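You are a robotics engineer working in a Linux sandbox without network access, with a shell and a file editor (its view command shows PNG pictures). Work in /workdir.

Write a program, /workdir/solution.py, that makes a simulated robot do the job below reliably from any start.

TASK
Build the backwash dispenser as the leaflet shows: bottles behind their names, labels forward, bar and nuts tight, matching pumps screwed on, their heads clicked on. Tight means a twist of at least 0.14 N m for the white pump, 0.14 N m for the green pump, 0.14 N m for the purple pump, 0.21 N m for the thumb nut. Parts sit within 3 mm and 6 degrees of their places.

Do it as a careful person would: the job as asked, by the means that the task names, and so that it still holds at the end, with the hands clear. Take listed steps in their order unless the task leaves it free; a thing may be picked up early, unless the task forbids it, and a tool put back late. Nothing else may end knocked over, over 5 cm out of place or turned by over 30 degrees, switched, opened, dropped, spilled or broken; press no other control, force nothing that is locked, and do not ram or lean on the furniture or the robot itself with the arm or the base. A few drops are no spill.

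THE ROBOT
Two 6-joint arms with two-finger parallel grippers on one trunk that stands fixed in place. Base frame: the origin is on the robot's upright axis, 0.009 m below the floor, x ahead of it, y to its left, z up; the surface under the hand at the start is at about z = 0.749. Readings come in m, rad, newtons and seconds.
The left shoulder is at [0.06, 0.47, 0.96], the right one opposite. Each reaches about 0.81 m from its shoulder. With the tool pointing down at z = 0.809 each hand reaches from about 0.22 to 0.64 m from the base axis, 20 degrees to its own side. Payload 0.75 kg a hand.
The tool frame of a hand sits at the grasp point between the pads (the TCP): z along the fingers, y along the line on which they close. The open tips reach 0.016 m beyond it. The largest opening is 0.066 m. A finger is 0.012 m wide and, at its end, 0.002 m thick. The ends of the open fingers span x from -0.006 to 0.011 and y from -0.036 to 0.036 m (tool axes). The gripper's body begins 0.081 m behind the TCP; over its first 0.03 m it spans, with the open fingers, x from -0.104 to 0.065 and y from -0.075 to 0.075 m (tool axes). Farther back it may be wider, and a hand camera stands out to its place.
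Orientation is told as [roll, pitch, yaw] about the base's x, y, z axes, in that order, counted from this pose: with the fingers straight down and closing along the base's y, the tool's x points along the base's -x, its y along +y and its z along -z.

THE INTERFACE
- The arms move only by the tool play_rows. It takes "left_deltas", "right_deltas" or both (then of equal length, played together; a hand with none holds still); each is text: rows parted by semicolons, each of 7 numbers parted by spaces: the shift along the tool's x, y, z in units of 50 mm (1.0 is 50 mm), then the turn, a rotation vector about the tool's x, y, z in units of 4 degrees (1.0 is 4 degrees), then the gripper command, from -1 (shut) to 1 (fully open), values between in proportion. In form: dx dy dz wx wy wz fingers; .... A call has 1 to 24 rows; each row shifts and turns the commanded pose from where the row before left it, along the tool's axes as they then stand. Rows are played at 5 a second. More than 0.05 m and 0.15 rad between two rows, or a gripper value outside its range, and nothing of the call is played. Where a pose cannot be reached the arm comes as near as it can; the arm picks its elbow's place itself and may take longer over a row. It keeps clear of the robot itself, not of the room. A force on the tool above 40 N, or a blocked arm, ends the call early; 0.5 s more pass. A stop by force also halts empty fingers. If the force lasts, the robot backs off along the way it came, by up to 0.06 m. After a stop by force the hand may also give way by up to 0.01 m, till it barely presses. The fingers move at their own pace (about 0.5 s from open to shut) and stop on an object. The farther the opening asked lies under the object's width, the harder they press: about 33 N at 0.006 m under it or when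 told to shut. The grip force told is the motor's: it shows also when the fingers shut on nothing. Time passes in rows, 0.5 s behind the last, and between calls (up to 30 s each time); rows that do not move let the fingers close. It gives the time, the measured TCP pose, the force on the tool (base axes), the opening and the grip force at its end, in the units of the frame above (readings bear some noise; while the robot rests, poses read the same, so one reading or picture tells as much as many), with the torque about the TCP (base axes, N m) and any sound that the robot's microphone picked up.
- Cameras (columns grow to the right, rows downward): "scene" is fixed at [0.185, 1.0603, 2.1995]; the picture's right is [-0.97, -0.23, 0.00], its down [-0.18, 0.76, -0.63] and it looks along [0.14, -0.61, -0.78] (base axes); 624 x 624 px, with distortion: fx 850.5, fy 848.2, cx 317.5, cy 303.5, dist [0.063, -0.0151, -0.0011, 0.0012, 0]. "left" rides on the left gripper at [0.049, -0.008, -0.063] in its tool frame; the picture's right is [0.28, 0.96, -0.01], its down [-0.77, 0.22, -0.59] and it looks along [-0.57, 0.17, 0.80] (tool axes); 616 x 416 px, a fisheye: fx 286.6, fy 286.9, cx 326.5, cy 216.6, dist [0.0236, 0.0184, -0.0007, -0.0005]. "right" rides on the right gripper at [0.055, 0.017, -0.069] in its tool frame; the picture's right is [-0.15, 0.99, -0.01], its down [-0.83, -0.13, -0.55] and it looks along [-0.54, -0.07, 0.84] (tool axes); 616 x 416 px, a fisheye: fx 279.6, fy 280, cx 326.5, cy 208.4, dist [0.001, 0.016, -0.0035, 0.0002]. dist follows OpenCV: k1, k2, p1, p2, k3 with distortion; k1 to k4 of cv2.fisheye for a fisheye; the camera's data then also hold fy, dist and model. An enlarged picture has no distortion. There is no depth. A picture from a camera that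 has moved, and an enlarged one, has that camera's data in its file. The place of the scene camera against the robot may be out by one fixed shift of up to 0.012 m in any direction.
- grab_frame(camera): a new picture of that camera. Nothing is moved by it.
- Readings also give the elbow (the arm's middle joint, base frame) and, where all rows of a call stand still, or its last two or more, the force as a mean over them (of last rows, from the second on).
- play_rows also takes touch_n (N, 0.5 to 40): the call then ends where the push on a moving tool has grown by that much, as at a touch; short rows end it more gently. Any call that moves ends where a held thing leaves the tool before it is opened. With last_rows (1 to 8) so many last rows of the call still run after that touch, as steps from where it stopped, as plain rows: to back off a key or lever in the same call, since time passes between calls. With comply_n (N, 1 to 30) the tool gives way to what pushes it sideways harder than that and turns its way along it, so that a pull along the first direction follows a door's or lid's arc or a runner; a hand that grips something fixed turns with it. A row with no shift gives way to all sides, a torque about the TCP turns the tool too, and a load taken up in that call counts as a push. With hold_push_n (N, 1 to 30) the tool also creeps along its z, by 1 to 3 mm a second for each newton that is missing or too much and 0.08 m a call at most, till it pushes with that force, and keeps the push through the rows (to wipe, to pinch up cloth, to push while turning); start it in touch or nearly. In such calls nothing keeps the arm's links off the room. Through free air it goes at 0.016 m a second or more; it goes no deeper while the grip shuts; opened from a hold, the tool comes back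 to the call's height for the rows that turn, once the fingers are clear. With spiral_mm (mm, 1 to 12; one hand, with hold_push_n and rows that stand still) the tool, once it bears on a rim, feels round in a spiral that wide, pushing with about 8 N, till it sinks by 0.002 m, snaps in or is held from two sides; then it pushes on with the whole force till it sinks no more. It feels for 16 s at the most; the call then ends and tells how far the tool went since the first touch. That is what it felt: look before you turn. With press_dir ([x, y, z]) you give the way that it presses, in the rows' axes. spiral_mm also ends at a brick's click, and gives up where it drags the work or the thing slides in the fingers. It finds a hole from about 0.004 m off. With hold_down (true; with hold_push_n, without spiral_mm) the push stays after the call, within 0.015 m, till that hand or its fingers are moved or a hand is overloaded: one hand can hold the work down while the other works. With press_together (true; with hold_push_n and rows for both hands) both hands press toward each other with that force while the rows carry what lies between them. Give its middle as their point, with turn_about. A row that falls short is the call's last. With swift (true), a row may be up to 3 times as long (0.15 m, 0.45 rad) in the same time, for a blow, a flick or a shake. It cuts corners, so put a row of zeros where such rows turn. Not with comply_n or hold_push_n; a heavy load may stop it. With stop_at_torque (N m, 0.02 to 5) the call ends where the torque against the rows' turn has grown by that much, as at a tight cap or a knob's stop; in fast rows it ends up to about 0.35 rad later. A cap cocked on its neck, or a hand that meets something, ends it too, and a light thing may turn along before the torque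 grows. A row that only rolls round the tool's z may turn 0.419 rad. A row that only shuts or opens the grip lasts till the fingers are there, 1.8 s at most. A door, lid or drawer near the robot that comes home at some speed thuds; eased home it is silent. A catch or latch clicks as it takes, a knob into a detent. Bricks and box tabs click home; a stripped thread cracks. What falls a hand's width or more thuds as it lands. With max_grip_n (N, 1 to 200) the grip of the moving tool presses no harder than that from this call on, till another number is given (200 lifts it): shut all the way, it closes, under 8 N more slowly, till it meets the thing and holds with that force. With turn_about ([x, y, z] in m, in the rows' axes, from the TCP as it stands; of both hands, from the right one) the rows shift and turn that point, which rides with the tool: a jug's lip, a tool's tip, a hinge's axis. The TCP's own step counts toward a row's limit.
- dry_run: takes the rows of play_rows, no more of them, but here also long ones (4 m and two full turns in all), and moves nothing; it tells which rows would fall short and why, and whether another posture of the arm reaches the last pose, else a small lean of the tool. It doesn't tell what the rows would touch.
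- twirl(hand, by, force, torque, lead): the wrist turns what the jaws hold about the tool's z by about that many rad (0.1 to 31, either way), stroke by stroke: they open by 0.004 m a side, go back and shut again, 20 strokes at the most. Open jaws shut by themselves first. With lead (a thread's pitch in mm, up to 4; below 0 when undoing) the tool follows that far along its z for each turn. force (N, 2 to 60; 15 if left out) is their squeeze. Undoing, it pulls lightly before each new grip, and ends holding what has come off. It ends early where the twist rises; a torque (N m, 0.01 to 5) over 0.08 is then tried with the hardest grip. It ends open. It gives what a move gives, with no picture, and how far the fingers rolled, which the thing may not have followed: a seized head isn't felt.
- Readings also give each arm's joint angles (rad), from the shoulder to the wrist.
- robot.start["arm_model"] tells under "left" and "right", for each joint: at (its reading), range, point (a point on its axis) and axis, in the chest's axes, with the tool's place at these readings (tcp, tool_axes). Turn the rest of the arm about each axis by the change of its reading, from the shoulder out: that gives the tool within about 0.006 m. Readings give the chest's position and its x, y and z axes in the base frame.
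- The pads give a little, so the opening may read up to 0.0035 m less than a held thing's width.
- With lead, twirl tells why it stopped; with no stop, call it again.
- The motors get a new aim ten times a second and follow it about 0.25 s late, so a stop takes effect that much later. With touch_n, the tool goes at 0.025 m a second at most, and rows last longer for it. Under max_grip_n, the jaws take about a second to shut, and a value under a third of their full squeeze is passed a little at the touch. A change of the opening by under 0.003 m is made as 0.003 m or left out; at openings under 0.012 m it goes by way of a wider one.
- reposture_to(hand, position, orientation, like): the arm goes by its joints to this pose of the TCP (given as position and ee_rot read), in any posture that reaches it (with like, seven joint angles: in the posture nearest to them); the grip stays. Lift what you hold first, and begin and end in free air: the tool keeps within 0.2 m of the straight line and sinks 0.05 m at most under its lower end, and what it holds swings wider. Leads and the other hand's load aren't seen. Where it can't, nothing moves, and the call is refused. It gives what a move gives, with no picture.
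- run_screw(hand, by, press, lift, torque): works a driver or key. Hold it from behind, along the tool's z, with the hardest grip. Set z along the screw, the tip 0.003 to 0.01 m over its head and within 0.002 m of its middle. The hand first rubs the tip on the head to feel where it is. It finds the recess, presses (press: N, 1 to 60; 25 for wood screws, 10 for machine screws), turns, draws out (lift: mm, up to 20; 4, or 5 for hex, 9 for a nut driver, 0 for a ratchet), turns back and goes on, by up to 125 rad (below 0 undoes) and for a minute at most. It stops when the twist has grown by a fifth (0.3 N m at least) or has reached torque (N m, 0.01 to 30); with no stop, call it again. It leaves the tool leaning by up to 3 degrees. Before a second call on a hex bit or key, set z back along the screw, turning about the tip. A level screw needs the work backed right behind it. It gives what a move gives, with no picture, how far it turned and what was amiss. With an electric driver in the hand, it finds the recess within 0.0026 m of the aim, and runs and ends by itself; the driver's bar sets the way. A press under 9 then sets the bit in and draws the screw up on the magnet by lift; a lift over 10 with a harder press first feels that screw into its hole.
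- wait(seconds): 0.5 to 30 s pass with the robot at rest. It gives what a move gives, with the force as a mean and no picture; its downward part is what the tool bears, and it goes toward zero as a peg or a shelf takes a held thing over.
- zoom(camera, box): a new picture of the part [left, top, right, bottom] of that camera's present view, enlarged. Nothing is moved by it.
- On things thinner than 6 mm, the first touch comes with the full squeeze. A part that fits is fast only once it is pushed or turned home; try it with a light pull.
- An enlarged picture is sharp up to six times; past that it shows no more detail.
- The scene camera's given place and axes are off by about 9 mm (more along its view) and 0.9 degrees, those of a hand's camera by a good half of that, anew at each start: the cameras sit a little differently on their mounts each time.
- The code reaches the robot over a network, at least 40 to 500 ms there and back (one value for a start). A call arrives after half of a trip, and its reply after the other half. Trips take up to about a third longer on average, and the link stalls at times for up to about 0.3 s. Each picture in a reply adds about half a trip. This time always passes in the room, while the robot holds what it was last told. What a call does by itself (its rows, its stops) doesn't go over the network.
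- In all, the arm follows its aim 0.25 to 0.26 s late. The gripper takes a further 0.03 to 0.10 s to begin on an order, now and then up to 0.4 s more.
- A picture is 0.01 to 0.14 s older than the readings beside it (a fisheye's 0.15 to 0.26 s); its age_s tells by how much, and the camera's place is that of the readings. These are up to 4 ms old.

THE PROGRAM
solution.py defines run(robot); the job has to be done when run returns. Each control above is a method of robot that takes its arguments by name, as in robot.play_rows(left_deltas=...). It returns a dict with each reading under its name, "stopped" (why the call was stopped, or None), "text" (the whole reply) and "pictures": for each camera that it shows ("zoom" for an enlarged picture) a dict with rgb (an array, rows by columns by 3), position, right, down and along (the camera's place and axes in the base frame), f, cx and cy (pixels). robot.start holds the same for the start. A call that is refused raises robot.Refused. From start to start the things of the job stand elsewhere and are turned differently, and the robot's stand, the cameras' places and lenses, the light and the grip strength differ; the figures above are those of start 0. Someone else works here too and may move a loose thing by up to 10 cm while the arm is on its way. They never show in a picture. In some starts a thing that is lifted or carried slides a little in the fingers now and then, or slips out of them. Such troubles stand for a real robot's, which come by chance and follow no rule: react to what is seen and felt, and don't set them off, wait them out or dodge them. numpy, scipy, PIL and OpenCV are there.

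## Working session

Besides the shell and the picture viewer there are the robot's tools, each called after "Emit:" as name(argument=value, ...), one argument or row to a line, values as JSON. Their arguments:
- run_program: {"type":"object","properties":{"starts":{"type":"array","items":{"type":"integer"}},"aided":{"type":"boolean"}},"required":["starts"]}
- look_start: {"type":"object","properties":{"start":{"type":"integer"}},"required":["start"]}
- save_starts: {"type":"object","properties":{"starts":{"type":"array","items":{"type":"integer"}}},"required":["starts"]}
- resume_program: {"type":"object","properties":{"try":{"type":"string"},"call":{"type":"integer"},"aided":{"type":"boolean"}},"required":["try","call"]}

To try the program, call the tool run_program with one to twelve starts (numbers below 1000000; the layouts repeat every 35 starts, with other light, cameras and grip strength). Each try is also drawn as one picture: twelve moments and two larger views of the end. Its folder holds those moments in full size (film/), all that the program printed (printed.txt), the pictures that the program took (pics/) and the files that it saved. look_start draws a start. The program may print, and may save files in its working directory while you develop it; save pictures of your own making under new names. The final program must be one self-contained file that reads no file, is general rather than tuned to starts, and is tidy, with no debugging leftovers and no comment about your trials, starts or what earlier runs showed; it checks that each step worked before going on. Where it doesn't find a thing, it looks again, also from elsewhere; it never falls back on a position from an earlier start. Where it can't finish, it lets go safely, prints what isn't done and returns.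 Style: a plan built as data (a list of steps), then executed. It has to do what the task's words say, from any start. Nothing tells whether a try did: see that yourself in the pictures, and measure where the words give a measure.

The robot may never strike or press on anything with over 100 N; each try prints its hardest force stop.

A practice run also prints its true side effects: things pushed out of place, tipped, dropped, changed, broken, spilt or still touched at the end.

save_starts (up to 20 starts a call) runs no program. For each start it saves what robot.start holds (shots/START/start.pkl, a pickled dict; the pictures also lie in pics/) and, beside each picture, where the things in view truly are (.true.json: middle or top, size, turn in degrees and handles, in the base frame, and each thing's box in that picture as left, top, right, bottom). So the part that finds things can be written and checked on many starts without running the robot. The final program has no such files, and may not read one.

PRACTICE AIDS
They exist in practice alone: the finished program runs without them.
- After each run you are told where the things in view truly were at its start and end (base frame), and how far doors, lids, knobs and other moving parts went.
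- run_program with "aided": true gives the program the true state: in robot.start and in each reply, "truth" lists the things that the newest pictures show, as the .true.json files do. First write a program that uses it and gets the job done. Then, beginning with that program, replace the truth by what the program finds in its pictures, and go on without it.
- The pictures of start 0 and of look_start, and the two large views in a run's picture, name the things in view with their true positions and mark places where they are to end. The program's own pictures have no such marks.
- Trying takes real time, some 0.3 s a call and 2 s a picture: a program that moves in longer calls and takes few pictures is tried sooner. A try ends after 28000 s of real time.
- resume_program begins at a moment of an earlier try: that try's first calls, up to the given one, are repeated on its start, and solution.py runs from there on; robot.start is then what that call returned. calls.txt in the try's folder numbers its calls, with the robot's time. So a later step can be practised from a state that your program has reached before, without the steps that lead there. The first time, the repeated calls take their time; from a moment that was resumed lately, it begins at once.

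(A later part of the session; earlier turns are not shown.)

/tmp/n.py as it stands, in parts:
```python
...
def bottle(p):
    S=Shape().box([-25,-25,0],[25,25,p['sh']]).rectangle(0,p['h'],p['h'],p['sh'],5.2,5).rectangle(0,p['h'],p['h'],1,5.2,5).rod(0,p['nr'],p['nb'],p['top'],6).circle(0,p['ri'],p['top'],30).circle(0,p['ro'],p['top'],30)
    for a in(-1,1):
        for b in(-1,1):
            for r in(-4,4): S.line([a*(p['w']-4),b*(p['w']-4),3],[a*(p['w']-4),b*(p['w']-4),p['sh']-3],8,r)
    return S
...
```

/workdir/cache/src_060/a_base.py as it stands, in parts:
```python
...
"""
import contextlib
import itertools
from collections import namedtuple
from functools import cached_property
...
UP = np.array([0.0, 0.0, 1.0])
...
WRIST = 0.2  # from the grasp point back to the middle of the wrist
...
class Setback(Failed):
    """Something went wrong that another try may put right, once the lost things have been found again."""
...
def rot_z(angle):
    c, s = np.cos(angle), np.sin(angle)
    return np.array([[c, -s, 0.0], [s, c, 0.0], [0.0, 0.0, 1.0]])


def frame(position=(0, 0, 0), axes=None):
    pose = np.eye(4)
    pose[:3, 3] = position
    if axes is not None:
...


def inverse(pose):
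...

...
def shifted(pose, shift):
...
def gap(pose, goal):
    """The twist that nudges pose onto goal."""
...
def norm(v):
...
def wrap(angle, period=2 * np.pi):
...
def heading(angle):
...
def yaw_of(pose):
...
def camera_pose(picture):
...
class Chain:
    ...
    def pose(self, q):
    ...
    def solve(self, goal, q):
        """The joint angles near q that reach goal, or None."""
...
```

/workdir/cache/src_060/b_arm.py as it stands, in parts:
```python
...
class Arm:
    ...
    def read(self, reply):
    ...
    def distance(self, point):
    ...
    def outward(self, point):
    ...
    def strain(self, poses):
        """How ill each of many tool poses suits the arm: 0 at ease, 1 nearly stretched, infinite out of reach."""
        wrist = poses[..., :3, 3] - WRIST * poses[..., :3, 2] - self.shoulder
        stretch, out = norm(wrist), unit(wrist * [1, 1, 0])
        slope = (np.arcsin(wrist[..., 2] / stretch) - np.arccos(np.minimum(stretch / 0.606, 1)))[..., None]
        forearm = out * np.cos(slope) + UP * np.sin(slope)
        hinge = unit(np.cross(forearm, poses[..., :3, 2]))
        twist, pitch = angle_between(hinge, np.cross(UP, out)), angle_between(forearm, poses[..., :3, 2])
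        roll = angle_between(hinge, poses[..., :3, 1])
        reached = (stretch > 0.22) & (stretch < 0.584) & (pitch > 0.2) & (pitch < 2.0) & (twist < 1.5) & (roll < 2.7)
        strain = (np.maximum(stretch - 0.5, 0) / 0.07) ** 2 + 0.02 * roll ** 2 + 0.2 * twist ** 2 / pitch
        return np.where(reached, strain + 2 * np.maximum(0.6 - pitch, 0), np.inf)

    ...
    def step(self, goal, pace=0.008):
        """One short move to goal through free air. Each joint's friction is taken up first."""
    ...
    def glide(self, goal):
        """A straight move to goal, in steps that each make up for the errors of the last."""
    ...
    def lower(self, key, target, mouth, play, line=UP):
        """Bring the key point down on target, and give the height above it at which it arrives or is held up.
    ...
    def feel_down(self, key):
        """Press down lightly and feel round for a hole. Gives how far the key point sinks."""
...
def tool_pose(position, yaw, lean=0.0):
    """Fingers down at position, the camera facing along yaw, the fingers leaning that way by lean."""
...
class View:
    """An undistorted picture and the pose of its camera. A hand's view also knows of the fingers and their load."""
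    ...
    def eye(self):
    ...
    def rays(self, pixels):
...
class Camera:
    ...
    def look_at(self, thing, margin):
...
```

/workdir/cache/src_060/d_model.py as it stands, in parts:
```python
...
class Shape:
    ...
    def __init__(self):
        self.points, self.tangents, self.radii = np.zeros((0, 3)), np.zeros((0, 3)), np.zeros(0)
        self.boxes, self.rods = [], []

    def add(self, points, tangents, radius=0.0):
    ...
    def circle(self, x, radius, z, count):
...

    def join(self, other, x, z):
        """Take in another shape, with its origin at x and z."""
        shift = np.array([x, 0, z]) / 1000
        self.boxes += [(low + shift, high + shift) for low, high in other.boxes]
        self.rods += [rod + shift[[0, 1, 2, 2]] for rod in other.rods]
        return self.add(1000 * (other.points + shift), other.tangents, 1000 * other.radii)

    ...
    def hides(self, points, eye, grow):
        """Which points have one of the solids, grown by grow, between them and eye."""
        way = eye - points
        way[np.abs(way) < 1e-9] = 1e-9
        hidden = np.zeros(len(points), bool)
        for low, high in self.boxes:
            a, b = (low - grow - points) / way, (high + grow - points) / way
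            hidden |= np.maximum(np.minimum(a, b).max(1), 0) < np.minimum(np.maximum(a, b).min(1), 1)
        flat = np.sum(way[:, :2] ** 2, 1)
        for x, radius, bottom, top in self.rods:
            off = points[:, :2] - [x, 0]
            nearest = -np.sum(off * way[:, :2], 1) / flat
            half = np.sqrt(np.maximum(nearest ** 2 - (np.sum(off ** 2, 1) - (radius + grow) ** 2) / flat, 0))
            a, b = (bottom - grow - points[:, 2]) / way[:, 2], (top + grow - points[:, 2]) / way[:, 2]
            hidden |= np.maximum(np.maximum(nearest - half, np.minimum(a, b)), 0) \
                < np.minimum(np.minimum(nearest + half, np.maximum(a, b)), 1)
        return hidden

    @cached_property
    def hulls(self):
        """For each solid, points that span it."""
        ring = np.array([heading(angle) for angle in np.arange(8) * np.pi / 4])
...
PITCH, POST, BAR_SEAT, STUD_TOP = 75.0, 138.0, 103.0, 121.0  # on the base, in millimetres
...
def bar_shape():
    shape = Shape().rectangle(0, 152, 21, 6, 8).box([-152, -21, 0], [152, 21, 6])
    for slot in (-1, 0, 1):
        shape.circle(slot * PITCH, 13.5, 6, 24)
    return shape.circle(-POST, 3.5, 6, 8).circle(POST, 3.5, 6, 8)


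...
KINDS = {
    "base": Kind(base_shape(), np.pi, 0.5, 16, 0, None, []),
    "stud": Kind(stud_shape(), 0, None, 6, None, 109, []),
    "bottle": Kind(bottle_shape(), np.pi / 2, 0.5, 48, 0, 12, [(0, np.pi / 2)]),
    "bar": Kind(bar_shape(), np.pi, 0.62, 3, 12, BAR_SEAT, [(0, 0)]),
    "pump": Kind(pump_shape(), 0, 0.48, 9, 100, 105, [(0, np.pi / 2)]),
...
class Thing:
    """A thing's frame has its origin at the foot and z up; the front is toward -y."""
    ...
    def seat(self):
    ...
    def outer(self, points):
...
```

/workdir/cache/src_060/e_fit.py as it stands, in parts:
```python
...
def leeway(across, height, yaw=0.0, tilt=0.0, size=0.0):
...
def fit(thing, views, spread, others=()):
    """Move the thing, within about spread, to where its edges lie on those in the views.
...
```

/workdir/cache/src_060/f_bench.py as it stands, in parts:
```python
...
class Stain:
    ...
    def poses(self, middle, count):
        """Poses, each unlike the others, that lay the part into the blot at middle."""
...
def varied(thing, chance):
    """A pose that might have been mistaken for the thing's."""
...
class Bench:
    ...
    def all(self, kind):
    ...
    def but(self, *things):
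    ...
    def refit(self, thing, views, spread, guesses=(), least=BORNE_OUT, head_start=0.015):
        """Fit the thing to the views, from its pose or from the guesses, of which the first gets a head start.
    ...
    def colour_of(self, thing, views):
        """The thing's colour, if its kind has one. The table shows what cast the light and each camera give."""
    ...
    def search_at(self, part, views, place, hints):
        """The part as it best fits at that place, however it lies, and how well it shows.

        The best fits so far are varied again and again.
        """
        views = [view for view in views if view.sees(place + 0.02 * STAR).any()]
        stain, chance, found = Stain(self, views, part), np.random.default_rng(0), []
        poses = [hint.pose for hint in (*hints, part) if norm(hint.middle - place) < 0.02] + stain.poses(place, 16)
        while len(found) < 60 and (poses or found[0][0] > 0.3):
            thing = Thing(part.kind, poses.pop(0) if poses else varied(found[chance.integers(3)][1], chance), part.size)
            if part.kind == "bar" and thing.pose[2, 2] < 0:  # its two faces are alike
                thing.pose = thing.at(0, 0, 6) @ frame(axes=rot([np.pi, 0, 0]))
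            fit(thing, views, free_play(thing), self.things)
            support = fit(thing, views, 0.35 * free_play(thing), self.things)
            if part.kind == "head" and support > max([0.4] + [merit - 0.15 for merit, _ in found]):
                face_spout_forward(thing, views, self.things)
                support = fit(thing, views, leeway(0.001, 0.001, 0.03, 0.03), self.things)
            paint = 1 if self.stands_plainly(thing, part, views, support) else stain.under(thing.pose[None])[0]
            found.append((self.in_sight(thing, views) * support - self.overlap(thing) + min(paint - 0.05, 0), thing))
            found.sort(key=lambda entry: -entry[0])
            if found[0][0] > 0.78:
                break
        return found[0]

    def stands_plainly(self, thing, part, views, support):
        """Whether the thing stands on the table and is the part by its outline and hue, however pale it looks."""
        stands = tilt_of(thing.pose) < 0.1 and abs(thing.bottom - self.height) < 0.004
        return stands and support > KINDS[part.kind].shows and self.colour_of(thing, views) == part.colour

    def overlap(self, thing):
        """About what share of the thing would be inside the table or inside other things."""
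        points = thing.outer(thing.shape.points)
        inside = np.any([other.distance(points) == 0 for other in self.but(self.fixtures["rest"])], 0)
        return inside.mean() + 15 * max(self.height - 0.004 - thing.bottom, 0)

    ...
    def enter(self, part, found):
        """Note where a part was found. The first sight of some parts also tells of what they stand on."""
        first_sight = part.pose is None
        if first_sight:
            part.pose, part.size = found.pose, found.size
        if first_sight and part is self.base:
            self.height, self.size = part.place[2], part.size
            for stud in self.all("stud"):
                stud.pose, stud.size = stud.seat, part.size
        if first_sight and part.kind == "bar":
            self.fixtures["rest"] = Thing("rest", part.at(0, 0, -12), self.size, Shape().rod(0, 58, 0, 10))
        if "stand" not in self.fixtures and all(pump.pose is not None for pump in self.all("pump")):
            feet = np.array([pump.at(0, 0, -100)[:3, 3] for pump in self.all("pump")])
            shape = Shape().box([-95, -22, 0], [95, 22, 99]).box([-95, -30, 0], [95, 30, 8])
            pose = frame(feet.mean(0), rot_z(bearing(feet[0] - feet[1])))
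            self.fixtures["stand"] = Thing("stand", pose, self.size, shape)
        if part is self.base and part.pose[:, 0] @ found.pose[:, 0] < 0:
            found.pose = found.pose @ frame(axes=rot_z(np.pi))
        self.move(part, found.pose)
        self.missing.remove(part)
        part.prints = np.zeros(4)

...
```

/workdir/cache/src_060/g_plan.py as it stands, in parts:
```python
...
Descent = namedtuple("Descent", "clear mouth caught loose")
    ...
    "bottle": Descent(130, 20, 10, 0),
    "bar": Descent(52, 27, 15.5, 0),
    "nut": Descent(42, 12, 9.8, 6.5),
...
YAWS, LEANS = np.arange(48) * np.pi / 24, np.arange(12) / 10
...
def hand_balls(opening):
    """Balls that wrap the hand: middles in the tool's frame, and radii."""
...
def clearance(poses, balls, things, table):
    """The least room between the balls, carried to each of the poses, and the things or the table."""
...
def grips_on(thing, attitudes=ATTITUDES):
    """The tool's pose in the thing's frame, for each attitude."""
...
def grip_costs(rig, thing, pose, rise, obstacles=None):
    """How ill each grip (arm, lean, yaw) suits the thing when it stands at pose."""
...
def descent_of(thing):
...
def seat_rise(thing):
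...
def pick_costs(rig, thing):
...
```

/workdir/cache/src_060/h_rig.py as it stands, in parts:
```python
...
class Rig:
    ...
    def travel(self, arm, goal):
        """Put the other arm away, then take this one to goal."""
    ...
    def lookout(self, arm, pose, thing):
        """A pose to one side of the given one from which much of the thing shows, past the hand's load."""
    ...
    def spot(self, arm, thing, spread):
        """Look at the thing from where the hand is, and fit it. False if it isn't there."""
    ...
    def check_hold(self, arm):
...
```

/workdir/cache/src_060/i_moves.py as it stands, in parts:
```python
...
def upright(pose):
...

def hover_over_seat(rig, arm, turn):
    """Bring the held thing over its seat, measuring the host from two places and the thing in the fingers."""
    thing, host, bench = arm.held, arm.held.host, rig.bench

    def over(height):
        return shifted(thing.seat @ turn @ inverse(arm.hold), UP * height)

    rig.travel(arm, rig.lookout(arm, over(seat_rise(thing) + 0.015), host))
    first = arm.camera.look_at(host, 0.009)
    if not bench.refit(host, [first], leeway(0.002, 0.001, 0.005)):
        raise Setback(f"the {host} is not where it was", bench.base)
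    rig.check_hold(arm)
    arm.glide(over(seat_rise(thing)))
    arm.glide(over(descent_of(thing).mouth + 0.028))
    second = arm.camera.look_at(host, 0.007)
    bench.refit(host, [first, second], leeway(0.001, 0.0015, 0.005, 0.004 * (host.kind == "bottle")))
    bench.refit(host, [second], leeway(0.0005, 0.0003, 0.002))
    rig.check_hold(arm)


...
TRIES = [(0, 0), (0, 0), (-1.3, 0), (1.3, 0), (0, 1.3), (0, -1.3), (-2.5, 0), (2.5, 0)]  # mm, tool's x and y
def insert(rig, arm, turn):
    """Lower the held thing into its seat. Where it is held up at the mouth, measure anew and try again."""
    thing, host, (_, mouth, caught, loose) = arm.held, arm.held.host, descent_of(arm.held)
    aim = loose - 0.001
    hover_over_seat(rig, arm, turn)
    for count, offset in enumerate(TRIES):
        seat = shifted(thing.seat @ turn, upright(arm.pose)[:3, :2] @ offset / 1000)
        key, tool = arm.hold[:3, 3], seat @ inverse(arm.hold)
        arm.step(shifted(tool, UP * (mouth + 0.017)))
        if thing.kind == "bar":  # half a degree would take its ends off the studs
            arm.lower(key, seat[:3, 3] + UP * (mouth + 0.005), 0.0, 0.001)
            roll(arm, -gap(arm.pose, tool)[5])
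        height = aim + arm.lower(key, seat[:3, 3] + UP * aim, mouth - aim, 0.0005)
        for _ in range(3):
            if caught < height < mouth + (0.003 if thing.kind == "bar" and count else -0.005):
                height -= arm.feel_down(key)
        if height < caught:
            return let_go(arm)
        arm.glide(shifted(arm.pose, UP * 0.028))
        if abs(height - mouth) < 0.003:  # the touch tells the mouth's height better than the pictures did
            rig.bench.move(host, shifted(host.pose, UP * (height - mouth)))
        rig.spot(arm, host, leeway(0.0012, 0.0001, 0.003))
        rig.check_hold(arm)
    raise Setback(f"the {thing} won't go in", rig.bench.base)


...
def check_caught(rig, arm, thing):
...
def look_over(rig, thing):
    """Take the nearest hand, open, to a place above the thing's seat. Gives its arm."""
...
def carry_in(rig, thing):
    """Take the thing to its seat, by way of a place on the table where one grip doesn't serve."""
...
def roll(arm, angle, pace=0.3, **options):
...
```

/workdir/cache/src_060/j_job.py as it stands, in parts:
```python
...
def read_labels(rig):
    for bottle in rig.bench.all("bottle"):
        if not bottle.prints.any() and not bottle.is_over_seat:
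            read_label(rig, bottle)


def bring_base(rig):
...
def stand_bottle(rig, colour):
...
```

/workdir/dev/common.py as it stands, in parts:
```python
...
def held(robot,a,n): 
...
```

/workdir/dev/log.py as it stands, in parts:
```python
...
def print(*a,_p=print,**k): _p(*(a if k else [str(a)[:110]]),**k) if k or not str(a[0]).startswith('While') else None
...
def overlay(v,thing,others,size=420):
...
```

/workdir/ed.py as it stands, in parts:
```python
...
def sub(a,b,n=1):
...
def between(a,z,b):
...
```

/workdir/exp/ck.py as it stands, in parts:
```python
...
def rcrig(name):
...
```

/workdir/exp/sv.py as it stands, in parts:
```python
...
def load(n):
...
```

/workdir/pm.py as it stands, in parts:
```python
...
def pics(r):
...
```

Emit:
resume_program(
  try="060_start162",
  call=590,
  aided=true,
)

```text
start 162: the program ran to its end; ended at 1329 s after 234 calls; force stops 0; side effects: none; picture: runs/065_start162/film.png
truly, at the start (base frame, m): dispenser base middle [0.486, -0.151, 0.801], turned -93.0 degrees; white shampoo bottle middle [0.568, 0.198, 0.799], turned -111.0 degrees; green conditioner bottle middle [0.555, 0.112, 0.799], turned -84.0 degrees; purple toner bottle middle [0.503, 0.285, 0.799], turned 179.0 degrees; locking bar middle [0.356, 0.096, 0.751], turned 82.0 degrees; white pump middle [0.505, -0.498, 0.816], turned 163.0 degrees; white pump head middle [0.403, -0.505, 0.748], turned 85.0 degrees; green pump middle [0.549, -0.449, 0.816], turned -167.0 degrees; green pump head middle [0.309, -0.405, 0.748], turned -61.0 degrees; purple pump middle [0.592, -0.4, 0.816], turned -145.0 degrees; purple pump head middle [0.345, -0.539, 0.748], turned -138.0 degrees; thumb nut middle [0.261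, -0.241, 0.744], turned -95.0 degrees; thumb nut middle [0.243, -0.396, 0.744], turned -99.0 degrees; bar rest middle [0.355, 0.095, 0.742], turned -106.0 degrees; pump stand middle [0.549, -0.449, 0.789], turned -132.0 degrees
truly, at the end (base frame, m): dispenser base middle [0.379, -0.071, 0.801], turned -36.0 degrees; white shampoo bottle middle [0.314, -0.025, 0.812], turned -36.0 degrees; green conditioner bottle middle [0.38, -0.071, 0.812], turned -36.0 degrees; purple toner bottle middle [0.445, -0.117, 0.812], turned -36.0 degrees; locking bar middle [0.379, -0.07, 0.849], turned -36.0 degrees; white pump middle [0.505, -0.498, 0.816], turned 163.0 degrees; white pump head middle [0.403, -0.505, 0.748], turned 85.0 degrees; green pump middle [0.549, -0.449, 0.816], turned -167.0 degrees; green pump head middle [0.309, -0.405, 0.748], turned -61.0 degrees; purple pump middle [0.592, -0.4, 0.816], turned -145.0 degrees; purple pump head middle [0.345, -0.539, 0.748], turned -138.0 degrees; thumb nut middle [0.261, -0.241, 0.744], turned -95.0 degrees; thumb nut middle [0.239, -0.404, 0.744], turned -114.0 degrees
('Stopped: too many tries went wrong. Not done: screw thumb nut 1 tight; screw thumb nut 2 tight; screw the wh
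```

```bash
cd /workdir && W=170 N=14 ./lg 065 162 0 3000 'STEP|EXC|search|pick|nut'
```

```text
742 fit#2 nut 0.10 NO [-1. 3.4 0.3 0. 0. -0.] [241.3 -390.4 765.9] y-114.0 t0.0 T[239 -404 744] y-114 t0
742 fit#3 nut 0.67 [-0.1 -2. -0.8 0. 0. -0.] [260.2 -240.8 735.2] y-95.0 t0.0 T[261 -241 744] y-95 t0
751 search#10 nut [238.9 -403.4 744.9] v18 0.65 [238.5 -403.7 735.8] y17.5 t0.7 T[239 -404 744] y-114 t0 12s
751 fit#11 nut 0.65 ALT1(0.44) [-0. 0. 0. 0.2 -0.5 -0.] [238.4 -403.7 735.8] y17.5 t0.7 T[239 -404 744] y-114 t0
751 found nut [238.4 -403.7 735.8] y17.5 t0.7 s1.061
751 STEP 8 screw thumb nut 1 tight cpu21
751 EXC Setback the fingers can't get at the nut
779 fit#13 nut 0.73 [0.5 0.6 -0.1 0. -0. -0.1] [239. -403.1 735.7] y17.5 t0.7 T[239 -404 744] y-114 t0
779 fit#14 nut 0.73 [-0.3 0.3 0.5 0. 0. 0.] [259.9 -240.5 735.6] y-95.0 t0.0 T[261 -241 744] y-95 t0
779 STEP 8 screw thumb nut 1 tight cpu25
779 EXC Setback the fingers can't get at the nut
805 fit#22 nut 0.74 [-0.2 1.2 1.5 -0. -0. -0.] [238.7 -401.9 737.2] y17.5 t0.7 T[239 -404 744] y-114 t0
805 fit#23 nut 0.64 [-0.9 -0.1 0.2 0. 0. 0.] [258.9 -240.6 735.8] y-95.0 t0.0 T[261 -241 744] y-95 t0
805 STEP 8 screw thumb nut 1 tight cpu29
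```

```bash
cd /workdir && cat > /tmp/t.py <<'E'
exec(open('/workdir/exp/ck.py').read())
rig,V,D=rcrig('065_162_751_sw'); B=rig.bench; p=B.parts[D['part']]
print(B.height,p.place*1e3,p.bottom)
c=pick_costs(rig,p); print(np.isfinite(c).sum())
for o in [[]]+[[t] for t in B.but(p)]:
    n=np.isfinite(grip_costs(rig,p,p.pose,.03,o)).sum()
    if not o: n0=n
    if not o or n!=n0: print([str(x) for x in o],n)
print(np.isfinite(grip_costs(rig,p,p.pose,.03,None)).sum())
E
python3 /tmp/t.py; W=150 ./lg 061 162 0 80 found
```

```text
0.7354379133822829 [ 238.4 -403.7  735.8] 0.7357016737221753
0
[] 1
['robot'] 0
1
66 found base [485.3 -149.8 733.6] y87.4 t0.0 s1.061
66 found bar [354.7 96.7 746.2] y82.3 t0.0 s1.061
66 found nut [242.4 -394.7 736.6] y-0.0 t0.0 s1.061
66 found nut [260.1 -240.5 736.] y-0.0 t0.0 s1.061
66 found white bottle [566.3 199.5 735.6] y69.2 t0.0 s1.061
66 found green bottle [552.8 113.3 735.4] y5.8 t0.0 s1.061
66 found purple bottle [500.7 285.9 735.1] y-1.3 t0.0 s1.061
66 found white pump [505. -496.1 841.3] y0.0 t0.0 s1.061
66 found green pump [548.3 -446.8 841.5] y0.0 t0.0 s1.061
66 found purple pump [591.7 -397.6 841.5] y0.0 t0.0 s1.061
66 found white head [391.2 -502. 735.9] y85.3 t0.0 s1.061
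66 found green head [318.3 -398.1 735.7] y-61.5 t0.0 s1.061
66 found purple head [352.5 -545.8 735.4] y-138.1 t0.0 s1.061
```

```bash
cd /workdir && cat > /tmp/t.py <<'E'
exec(open('/workdir/exp/ck.py').read())
np.set_printoptions(precision=2)
rig,V,D=rcrig('065_162_751_sw'); B=rig.bench; p=B.parts[D['part']]; a=rig.arms[1]
print(a.chain.low,a.chain.high,a.shoulder)
T=p.pose@grips_on(p); out=a.outward(p.place)
for li in range(9):
    s=''
    for yi in range(48):
        q=[a.solve(shifted(T[li,yi],UP*h)) for h in (0,.03,.05)]; free=clearance(np.array([shifted(T[li,yi],UP*h) for h in (.005,.03)]),hand_balls(.042),[B.fixtures['robot']],0).min()>0
        s+=('#' if np.isfinite(a.strain(T[li,yi])) else 'o' if free else 'x') if all(x is not None for x in q) else '.'
    print(li,s)
print((out-yaw_of(p.pose))/np.pi*24%48)
for r in (.16,.18,.2,.22): print(r,a.solve(tool_pose([.06+r,-.47,.755],0)),a.solve(tool_pose([.06+r,-.47,.755],0,-.15)))
E
python3 /tmp/t.py
```

```text
[-3.05 -1.82  0.03 -3.05 -1.83 -3.05] [3.05 1.22 3.11 3.05 2.2  3.05] [ 0.06 -0.47  0.96]
0 xxxxxxxxxxxxxxxxxxxxxo...xxxxxxxxxxxxxxxxxxxxxxx
1 xxxxxxxxxxxxxxxxxxxoo....xxxxxxxxxxxxxxxxxxxxxxx
2 ........xxxxxxxxxxoo.....oxxxxxxxxxxxxxxx.......
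3 .........xxxxxxxxoo......ooxxxxxx#xxxxxxx.......
4 .........xxxxxxxoo.......oooxxxxxxxxxxxx........
5 ............xxxo.........ooooxxxxxxxxxxx........
6 .........................oooooxxxxxxxxxxx.......
7 .........................oooooxxxxxxxxxx........
8 .........................oooooxxxxxxxxx.........
0.381336044516078
0.16 None [ 0.    0.19  2.7  -0.01  0.41 -0.14]
0.18 [ 0.    0.16  2.73 -0.01  0.25 -0.14] [ 0.    0.22  2.63 -0.02  0.45 -0.14]
0.2 [ 0.    0.19  2.66 -0.01  0.29 -0.14] [ 0.    0.25  2.56 -0.02  0.49 -0.13]
0.22 [ 0.    0.22  2.59 -0.01  0.33 -0.14] [ 0.    0.28  2.49 -0.02  0.53 -0.13]
```

```bash
cd /workdir && cat > /tmp/t.py <<'E'
exec(open('/workdir/exp/ck.py').read())
np.set_printoptions(precision=2)
rig,V,D=rcrig('065_162_751_sw'); B=rig.bench; p=B.parts[D['part']]; a=rig.arms[1]
T=p.pose@grips_on(p)
for li,yi in ((3,17),(4,16),(4,27),(5,28),(6,29),(6,28),(6,27),(8,29),(8,27)): print(li,yi,a.solve(T[li,yi]),norm(T[li,yi][:3,3]-WRIST*T[li,yi][:3,2]-a.shoulder))
def scan():
  for kind in ('nut','head'):
    for x in (.21,.22,.23,.24,.25,.26,.28):
        s=''
        for y in np.arange(-.6,.01,.02):
            t=Thing(kind,frame([x,y,B.height],rot_z(.3)),1.06); s+=str(min(9,np.isfinite(grip_costs(rig,t,t.pose,.03,[B.fixtures['robot']])).sum()))
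        print(kind,x,s)
scan()
E
python3 /tmp/t.py
```

```text
3 17 [ 0.13  0.27  2.56  0.39  0.57 -2.9 ] 0.22917472894359525
4 16 [ 0.05  0.32  2.53  0.48  0.65 -2.94] 0.2377754699317804
4 27 [ 0.45  0.35  2.43 -0.14  0.75  2.87] 0.2657063486553242
5 28 [ 0.51  0.4   2.37 -0.21  0.84  2.85] 0.2814510498702616
6 29 [ 0.58  0.46  2.32 -0.27  0.93  2.84] 0.29476557276832077
6 28 [ 0.53  0.47  2.3  -0.21  0.95  2.87] 0.2998494283338703
6 27 [ 0.48  0.47  2.29 -0.16  0.97  2.9 ] 0.30375448317262405
8 29 [ 0.62  0.59  2.19 -0.28  1.13  2.87] 0.32928451609670406
8 27 [ 0.5   0.6   2.15 -0.16  1.17  2.92] 0.3395765330439234
nut 0.21 0000000000000000258999999999999
nut 0.22 1000000000000147999999999999999
nut 0.23 7200000000013799999999999999999
nut 0.24 9941000000139999999999999999999
nut 0.25 9995310012599999999999999999999
nut 0.26 9999966679999999999999999999999
nut 0.28 9999999999999999999999999999999
head 0.21 0000000000000000000111111111111
head 0.22 0000000000000000012333333333333
head 0.23 0000000000000123558888888888899
head 0.24 0000000000013466999999999999999
head 0.25 1000000013679999999999999999999
head 0.26 8541234579999999999999999999999
head 0.28 9999999999999999999999999999999
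```

```bash
cd /workdir && for k in stud base bottle pump; do echo -n "$k: "; cat runs/05[0-8]_start*/log.txt runs/061*/log.txt | grep -E "fit#[0-9]+ ([a-z]+ )?$k " | sed -E "s/.*$k ([0-9.]+).*/\1/" | awk '{h[int($1*20)]++} END{for(i=0;i<20;i++) printf "%.2f:%d ",i/20,h[i]; print ""}'; done; grep -E 'fit#[0-9]+ stud 0\.[0-4]' runs/05[0-8]_start*/log.txt runs/061*/log.txt | grep -v 'stud 0.00' | sed -E 's/ +/ /g; s/runs.//; s/.log.txt//' | cut -c1-90 | head -24
```

```text
stud: 0.00:135 0.05:0 0.10:0 0.15:0 0.20:0 0.25:0 0.30:2 0.35:0 0.40:0 0.45:2 0.50:3 0.55:4 0.60:2 0.65:9 0.70:21 0.75:42 0.80:88 0.85:205 0.90:109 0.95:2 
base: 0.00:72 0.05:0 0.10:0 0.15:0 0.20:0 0.25:3 0.30:1 0.35:6 0.40:9 0.45:18 0.50:28 0.55:75 0.60:244 0.65:663 0.70:906 0.75:739 0.80:438 0.85:95 0.90:10 0.95:3 
bottle: 0.00:7 0.05:7 0.10:3 0.15:5 0.20:5 0.25:1 0.30:2 0.35:5 0.40:1 0.45:3 0.50:14 0.55:64 0.60:105 0.65:140 0.70:335 0.75:688 0.80:890 0.85:456 0.90:71 0.95:1 
pump: 0.00:6 0.05:21 0.10:8 0.15:1 0.20:1 0.25:0 0.30:3 0.35:0 0.40:1 0.45:3 0.50:11 0.55:85 0.60:393 0.65:1032 0.70:1210 0.75:670 0.80:140 0.85:3 0.90:2 0.95:0 
052_start106:867/1345 fit#107 stud 0.47 [ 2.4 -1.5 -0.4 0. 0. 0. ] [344.1 95.1 844.9] y86.
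054_start128:625/915 fit#64 stud 0.30 NO [ 3.2 -1.1 -0.2 0. 0. 0. ] [259. 85.5 838.2] y-54
058_start151:911/1615 fit#95 stud 0.31 NO [-0. 0. -0.1 0. 0. 0. ] [322.6 86.6 838.8] y91.5
058_start152:594/904 fit#68 stud 0.49 [ 0.6 1.9 -2.6 0. 0. 0. ] [ 294.4 -129.6 848.6] y85.
```

```bash
cd /workdir && cat > /tmp/t.py <<'E'
exec(open('/workdir/exp/ck.py').read())
import json,pm
P=pm.pics('060_start157'); ims=[]
for c in (893,966,1038,1109):
    j=json.load(open(P[c][:-3]+'json')); v=View(cv2.imread(P[c])[...,::-1].copy(),j['f'],np.array([j['cx'],j['cy']]),camera_pose(j)); r=v.rays(np.array(v.rgb.shape[1::-1])/2)
    out=[]
    for z in (.862,.866,.87):
        p=v.eye+r*(z-v.eye[2])/r[2]; t=Thing('stud',frame(p-UP*.0065),1.05); out.append('%.2f %s'%(fit(t,[v],leeway(.002,.001,.005)),(t.place-p)*1e3))
    print(c,v.rgb.shape,out); ims.append(overlay(v,[t],t,300))
ims+=[cv2.resize(cv2.imread(f),(300,300)) for f in ('runs/054_start128/f064.jpg','runs/058_start151/f095.jpg')]
cv2.imwrite('/tmp/a.png',np.hstack(ims))
E
python3 /tmp/t.py
```

```text
893 (616, 616, 3) ['0.65 [ 2.8 -1.5 -6.3]', '0.68 [ 2.7 -1.2 -6.6]', '0.64 [ 2.7 -0.8 -7.1]']
966 (616, 616, 3) ['0.52 [ 3.3 -1.3 -6.5]', '0.66 [ 3.1 -1.1 -6.6]', '0.66 [ 3.  -0.8 -7. ]']
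1038 (616, 616, 3) ['0.48 [ 2.7 -2.7 -6.8]', '0.64 [ 2.8 -1.3 -6.6]', '0.40 [ 3.3  1.2 -6.1]']
1109 (616, 616, 3) ['0.72 [ 2.6 -2.3 -6.1]', '0.76 [ 2.6 -1.9 -6.6]', '0.75 [ 2.6 -1.5 -7.1]']
```

View /tmp/a.png

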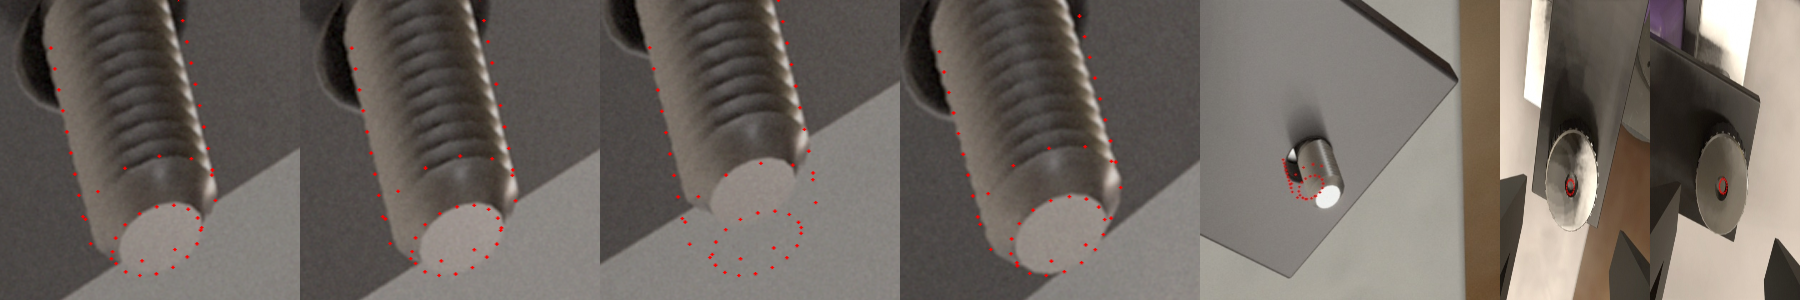

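```bash
cd /workdir && cat > /tmp/e.py <<'E'
from ed import *
sub('''(twist < 1.5) & (roll < 2.7)
        strain = (np.maximum(stretch - 0.5, 0) / 0.07) ** 2 + 0.02 * roll ** 2 + 0.2 * twist ** 2 / pitch
        return np.where(reached, strain + 2 * np.maximum(0.6 - pitch, 0), np.inf)''','''(twist < 1.5) & (roll < 2.92)
        strain = (np.maximum(stretch - 0.5, 0) / 0.07) ** 2 + np.where(roll < 2.7, 0.02, 1.3) * roll ** 2
        return np.where(reached, strain + 0.2 * twist ** 2 / pitch + 2 * np.maximum(0.6 - pitch, 0), np.inf)''')
sub('''        self.boxes, self.rods = [], []
''','''        self.boxes, self.rods, self.bores = [], [], []
''')
sub('''    def join(self, other, x, z):''','''    def bore(self, x, radius, bottom, top):
        """An upright hole right through the thing."""
        self.bores.append(np.array([x, radius, bottom, top]) / 1000)
        return self.circle(x, radius, top, 24)

    def join(self, other, x, z):''')
sub('''                < np.minimum(np.minimum(nearest + half, np.maximum(a, b)), 1)
        return hidden
''','''                < np.minimum(np.minimum(nearest + half, np.maximum(a, b)), 1)
        for x, radius, *ends in self.bores:
            crossings = points + way * np.maximum((np.array(ends)[:, None] - points[:, 2]) / way[:, 2], 0)[..., None]
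            hidden &= np.any(norm(crossings[..., :2] - [x, 0]) > radius - 0.001, 0)
        return hidden
''')
sub("        shape.circle(slot * PITCH, 13.5, 6, 24)","        shape.bore(slot * PITCH, 13.5, 0, 6)")
between('def hover_over_seat(rig, arm, turn):','    second = arm.camera.look_at(host, 0.007)','''def over_seat(arm, turn, shift):
    """The tool's pose that has the held thing in its seat, but so turned and shifted."""
    return shifted(arm.held.seat @ turn @ inverse(arm.hold), shift)


def hover_over_seat(rig, arm, turn):
    """Bring the held thing over its seat, measuring the host from two places and the thing in the fingers."""
    thing, host, bench = arm.held, arm.held.host, rig.bench
    rig.travel(arm, rig.lookout(arm, over_seat(arm, turn, UP * (seat_rise(thing) + 0.015)), host))
    first = arm.camera.look_at(host, 0.009)
    guesses = [host.pose] + [shifted(host.pose, 0.003 * heading(yaw)) for yaw in YAWS[::8]]
    if not bench.refit(host, [first], leeway(0.002, 0.001, 0.005), guesses, head_start=0.08):
        raise Setback(f"the {host} is not where it was", bench.base)
    rig.check_hold(arm)
    arm.glide(over_seat(arm, turn, UP * seat_rise(thing)))
    arm.glide(over_seat(arm, turn, UP * (descent_of(thing).mouth + 0.028)))
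''')
between('    for count, offset in enumerate(TRIES):','        if height < caught:','''    for offset in TRIES:
        aside = upright(arm.pose)[:3, :2] @ offset / 1000
        arm.step(over_seat(arm, turn, aside + UP * (mouth + 0.017)))
        if thing.kind == "bar":
            arm.lower(arm.hold[:3, 3], thing.seat[:3, 3] + aside + UP * (mouth + 0.005), 0.0, 0.001)
            rig.check_hold(arm)
            rig.spot(arm, host, leeway(0.001, 0.001, 0.002))  # only now do the necks show, through the holes
            roll(arm, -gap(arm.pose, over_seat(arm, turn, aside))[5])
        height = aim + arm.lower(arm.hold[:3, 3], thing.seat[:3, 3] + aside + UP * aim, mouth - aim, 0.0005)
        for _ in range(3):
            if caught < height < mouth - 0.005:
                height -= arm.feel_down(arm.hold[:3, 3])
''')
sub('"bar": Descent(52, 27, 15.5, 0)','"bar": Descent(52, 26, 15.5, 0)')
sub('''        for bottle in rig.bench.all("bottle"):
            carry_in(rig, bottle)
            check_caught(rig, look_over(rig, bottle), bottle)
''','''        for bottle in rig.bench.all("bottle"):
            if bottle.mounted:
                check_caught(rig, look_over(rig, bottle), bottle)
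            stand_bottle(rig, bottle.colour)
''')
sub('''        if part is self.base and part.pose[:, 0] @ found.pose[:, 0] < 0:
            found.pose = found.pose @ frame(axes=rot_z(np.pi))
''','''        if (period := KINDS[part.kind].period) and not found.has_fallen:  # of turns that look alike, take the least
            turn = yaw_of(part.pose) - yaw_of(found.pose)
            found.pose = found.pose @ frame(axes=rot_z(turn - wrap(turn, period)))
''')
sub('''            thing = Thing(part.kind, poses.pop(0) if poses else varied(found[chance.integers(3)][1], chance), part.size)
''','''            thing = copy.copy(part)
            thing.pose = poses.pop(0) if poses else varied(found[chance.integers(3)][1], chance)
''')
sub("import contextlib\n","import contextlib\nimport copy\n")
sub("self.stands_plainly(thing, part, views, support)","self.stands_plainly(thing, views, support)")
sub('''    def stands_plainly(self, thing, part, views, support):
        """Whether the thing stands on the table and is the part by its outline and hue, however pale it looks."""''','''    def stands_plainly(self, thing, views, support):
        """Whether the thing stands on the table and has the right outline and hue, however pale it looks."""''')
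sub("self.colour_of(thing, views) == part.colour","self.colour_of(thing, views) == thing.colour")
sub('''        points = thing.outer(thing.shape.points)
        inside = np.any([other.distance(points) == 0 for other in self.but(self.fixtures["rest"])], 0)
''','''        points, hollow = thing.outer(thing.shape.points), [self.fixtures["rest"]] + [thing.host] * int(thing.is_over_seat)
        inside = np.any([other.distance(points) == 0 for other in self.but(*hollow)], 0)
''')
sub('''        points, hollow = thing.outer(thing.shape.points), [self.fixtures["rest"]] + [thing.host] * int(thing.is_over_seat)
        inside = np.any([other.distance(points) == 0 for other in self.but(*hollow)], 0)
''','''        solids = self.but(self.fixtures["rest"], thing.host if thing.is_over_seat else None)
        inside = np.any([solid.distance(thing.outer(thing.shape.points)) == 0 for solid in solids], 0)
''')
E
PYTHONPATH=. python3 /tmp/e.py; ./build.sh dev/log.py dev/rebuild.py; awk 'length>120' src/*.py; sed -n '/^def insert/,/^def is_seated/p' src/i_moves.py
```

```text
2984 solution.py
def insert(rig, arm, turn):
    """Lower the held thing into its seat. Where it is held up at the mouth, measure anew and try again."""
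    thing, host, (_, mouth, caught, loose) = arm.held, arm.held.host, descent_of(arm.held)
    aim = loose - 0.001
    hover_over_seat(rig, arm, turn)
    for offset in TRIES:
        aside = upright(arm.pose)[:3, :2] @ offset / 1000
        arm.step(over_seat(arm, turn, aside + UP * (mouth + 0.017)))
        if thing.kind == "bar":
            arm.lower(arm.hold[:3, 3], thing.seat[:3, 3] + aside + UP * (mouth + 0.005), 0.0, 0.001)
            rig.check_hold(arm)
            rig.spot(arm, host, leeway(0.001, 0.001, 0.002))  # only now do the necks show, through the holes
            roll(arm, -gap(arm.pose, over_seat(arm, turn, aside))[5])
        height = aim + arm.lower(arm.hold[:3, 3], thing.seat[:3, 3] + aside + UP * aim, mouth - aim, 0.0005)
        for _ in range(3):
            if caught < height < mouth - 0.005:
                height -= arm.feel_down(arm.hold[:3, 3])
        if height < caught:
            return let_go(arm)
        arm.glide(shifted(arm.pose, UP * 0.028))
        if abs(height - mouth) < 0.003:  # the touch tells the mouth's height better than the pictures did
            rig.bench.move(host, shifted(host.pose, UP * (height - mouth)))
        rig.spot(arm, host, leeway(0.0012, 0.0001, 0.003))
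        rig.check_hold(arm)
    raise Setback(f"the {thing} won't go in", rig.bench.base)


def is_seated(rig, arm, thing, height):
```

Emit:
resume_program(
  try="060_start154",
  call=563,
  aided=true,
)

```text
start 154: the program ran to its end; ended at 1126 s after 142 calls; force stops 0; side effects: none; picture: runs/066_start154/film.png
truly, at the start (base frame, m): dispenser base middle [0.459, 0.113, 0.801], turned 178.0 degrees; white shampoo bottle middle [0.431, 0.386, 0.8], turned -101.0 degrees; green conditioner bottle middle [0.451, 0.468, 0.8], turned -46.0 degrees; purple toner bottle middle [0.545, 0.229, 0.8], turned -84.0 degrees; locking bar middle [0.305, 0.401, 0.757], turned 99.0 degrees; white pump middle [0.563, -0.214, 0.816], turned 2.0 degrees; white pump head middle [0.454, -0.037, 0.753], turned -95.0 degrees; green pump middle [0.53, -0.165, 0.816], turned 96.0 degrees; green pump head middle [0.358, -0.184, 0.753], turned -64.0 degrees; purple pump middle [0.496, -0.116, 0.816], turned -173.0 degrees; purple pump head middle [0.411, -0.284, 0.753], turned -19.0 degrees; thumb nut middle [0.321, -0.16, 0.75], turned -59.0 degrees; thumb nut middle [0.411, -0.141, 0.75], turned 115.0 degrees; pump stand middle [0.53, -0.165, 0.791], turned -56.0 degrees; bar rest middle [0.308, 0.402, 0.748], turned -97.0 degrees; leaflet middle [0.791, 0.072, 0.878], turned -76.0 degrees
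truly, at the end (base frame, m): dispenser base middle [0.331, 0.032, 0.801], turned 121.0 degrees; white shampoo bottle middle [0.369, -0.031, 0.811], turned 121.0 degrees; green conditioner bottle middle [0.331, 0.031, 0.811], turned 121.0 degrees; purple toner bottle middle [0.293, 0.093, 0.811], turned 121.0 degrees; locking bar middle [0.331, 0.031, 0.845], turned 121.0 degrees; white pump middle [0.563, -0.214, 0.816], turned 2.0 degrees; white pump head middle [0.375, -0.233, 0.753], turned 53.0 degrees; green pump middle [0.53, -0.165, 0.816], turned 96.0 degrees; green pump head middle [0.358, -0.184, 0.753], turned -64.0 degrees; purple pump middle [0.496, -0.116, 0.816], turned -173.0 degrees; purple pump head middle [0.411, -0.284, 0.753], turned -19.0 degrees; thumb nut middle [0.291, -0.152, 0.75], turned -75.0 degrees; thumb nut middle [0.416, -0.202, 0.75], turned 145.0 degrees
```

```bash
cd /workdir && W=190 N=60 ./lg 066 154 0 3000 | sed -n '/STEP/,$p' | head -30
```

```text
461 STEP 7 lay the locking bar on cpu3
461 pick bar left lean 0.0 cost 2.1 r 0.26->0.52 to [335. 33.1 843.9] y121.3 t0.0
466 fit#11 bar 0.85 [1.3 -0.3 -1.3 0. 0. 1.8] [310.3 401.6 754.5] y99.2 t0.0 T[305 401 757] y99 t0
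479 lower m12.0 0.5/22.1 0.6/18.8 0.4/16.4 0.8/14.7 2.6/13.0 2.0/12.8 0.4/12.2 0.5/10.5 0.5/8.9 0.8/6.2 0.4/3.6 0.7/1.9 1.2/-1.4 F [-6.4 1.2 4.2]
480 grasp w39.6 g32 [310.4 399.7 766.] T[305 401 757] y99 t0
483 fit#12 bar 0.85 [0.3 -0.2 -0.1 1.3 2.6 1.2] [312.2 400.9 784.4] y99.3 t0.3 T[307 400 787] y99 t0
487 fit#13 base 0.65 [-0.3 0.3 -1.1 0. 0. -0.3] [334.7 33.5 743.6] y121.3 t0.0 T[331 32 801] y121 t0
488 fit#14 bar 0.85 [0.2 0.1 -0.5 -1.6 -2.5 -2.7] [175. 65.3 907.2] y121.2 t0.1 T[171 64 911] y121 t0
496 fit#15 base 0.63 [-0.2 -0.1 0.3 0. 0. -0.4] [334.5 33.4 743.8] y121.3 t0.0 T[331 32 801] y121 t0
496 fit#16 base 0.55 [0.3 -1.2 0.1 0. 0. 1.7] [334.9 32.1 743.9] y121.4 t0.0 T[331 32 801] y121 t0
497 fit#17 bar 0.88 [-0.3 -0. 0.5 2.8 0.7 2.5] [334.5 33.8 895.1] y121.4 t0.5 T[330 33 898] y121 t0
503 lower m0.0 0.2/10.8 0.7/6.8 1.7/4.2 0.7/3.1 0.7/2.2 1.3/-1.2 F [4. -5. 1.7]
504 fit#18 bar 0.86 [0.1 0. -0.2 0.8 -1.1 -0.4] [334.6 33.3 871.8] y121.3 t1.0 T[330 33 875] y121 t1
505 fit#19 base 0.62 [-0.3 -0.2 0.3 0. 0. 0.3] [334.6 31.9 744.3] y121.4 t0.0 T[331 32 801] y121 t0
506 yawfix -1.8
525 lower m26.0 1.4/29.3 1.6/29.8 0.5/29.2 0.5/29.1 0.6/29.0 1.1/29.0 0.8/28.3 0.6/27.8 0.8/26.9 0.7/26.6 0.7/23.8 0.8/21.6 1.0/19.7 0.7/18.4 0.8/17.1 0.8/14.5 0.7/10.1 1.0/8.4 0.7/8.3 0.7/8
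529 fit#20 base 0.64 [0.1 0. 0.4 0. 0. 3.7] [334.7 31.9 744.7] y121.6 t0.0 T[331 32 801] y121 t0
530 fit#21 bar 0.82 [0.6 -1.8 0.1 -51.7 -31.9 -2.9] [335.8 29.6 850.9] y120.7 t2.9 T[331 31 854] y121 t4
530 seated bar False [1.1 -2.3 7. -44.3 -24.8 -15.7]
530 JOG 0.003
539 fit#22 base 0.57 [0.2 1.1 -0.4 0. 0. -4.5] [334.9 33. 744.3] y121.3 t0.0 T[331 32 801] y121 t0
540 fit#23 bar 0.78 [-1.7 3.1 0.9 -3.5 -9. 3.4] [334.1 32.7 851.7] y120.9 t3.3 T[331 31 854] y121 t4
540 seated bar False [-0.9 -0.2 8.3 -47.7 -33.8 -8.]
551 lower m12.0 1.1/25.2 1.2/20.5 0.5/16.7 0.5/14.7 1.0/11.2 1.4/11.1 0.5/10.1 1.0/8.8 0.3/5.9 1.3/2.1 1.0/-0.5 F [1.2 1. 3.7]
559 fit#24 bar 0.82 [0.8 1.2 -8.9 50.1 40. 6.5] [334.9 34. 842.8] y121.3 t0.4 T[331 31 845] y121 t0
560 fit#25 base 0.58 [0.1 0.2 -0.4 0. 0. 1.3] [335.1 33.2 743.9] y121.4 t0.0 T[331 32 801] y121 t0
561 fit#26 bar 0.82 [-0. 0. -0.1 -2.6 5.5 0.6] [334.8 34. 842.6] y121.3 t0.7 T[331 31 845] y121 t0
561 seated bar True [-0.2 0.8 -0.5 -0.2 11.8 -2.1]
562 fit#27 base 0.62 [-0.3 0.5 -0.5 0. 0. 1.3] [334.8 33.7 743.4] y121.5 t0.0 T[331 32 801] y121 t0
563 fit#28 bar 0.82 [0. -0.1 0.1 -4.4 4.1 -0.4] [334.9 33.9 842.8] y121.3 t0.9 T[331 31 845] y121 t0
```

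```bash
cd /workdir && ls && wc -l src/*.py && cat build.sh && ls runs 2>/dev/null | tail -5; ls -d */ 
```

```text
__pycache__
build.sh
cache
dev
ed.py
exp
lg
mont.py
pics
pm.py
runs
shots
slides.py
solution.py
src
start0
sumlog.py
tools_truth.py
v
   184 src/a_base.py
   399 src/b_arm.py
   142 src/c_calib.py
   248 src/d_model.py
   166 src/e_fit.py
   447 src/f_bench.py
   379 src/g_plan.py
   210 src/h_rig.py
   393 src/i_moves.py
   194 src/j_job.py
  2762 total
#!/bin/bash
# usage: build.sh [dev files...]
cd /workdir; cat src/[a-z]_*.py "$@" > solution.py; python3 -m py_compile solution.py && wc -l solution.py
062_start154
063_start158
064_start162
065_start162
066_start154
__pycache__/
cache/
dev/
exp/
pics/
runs/
shots/
src/
start0/
v/
```

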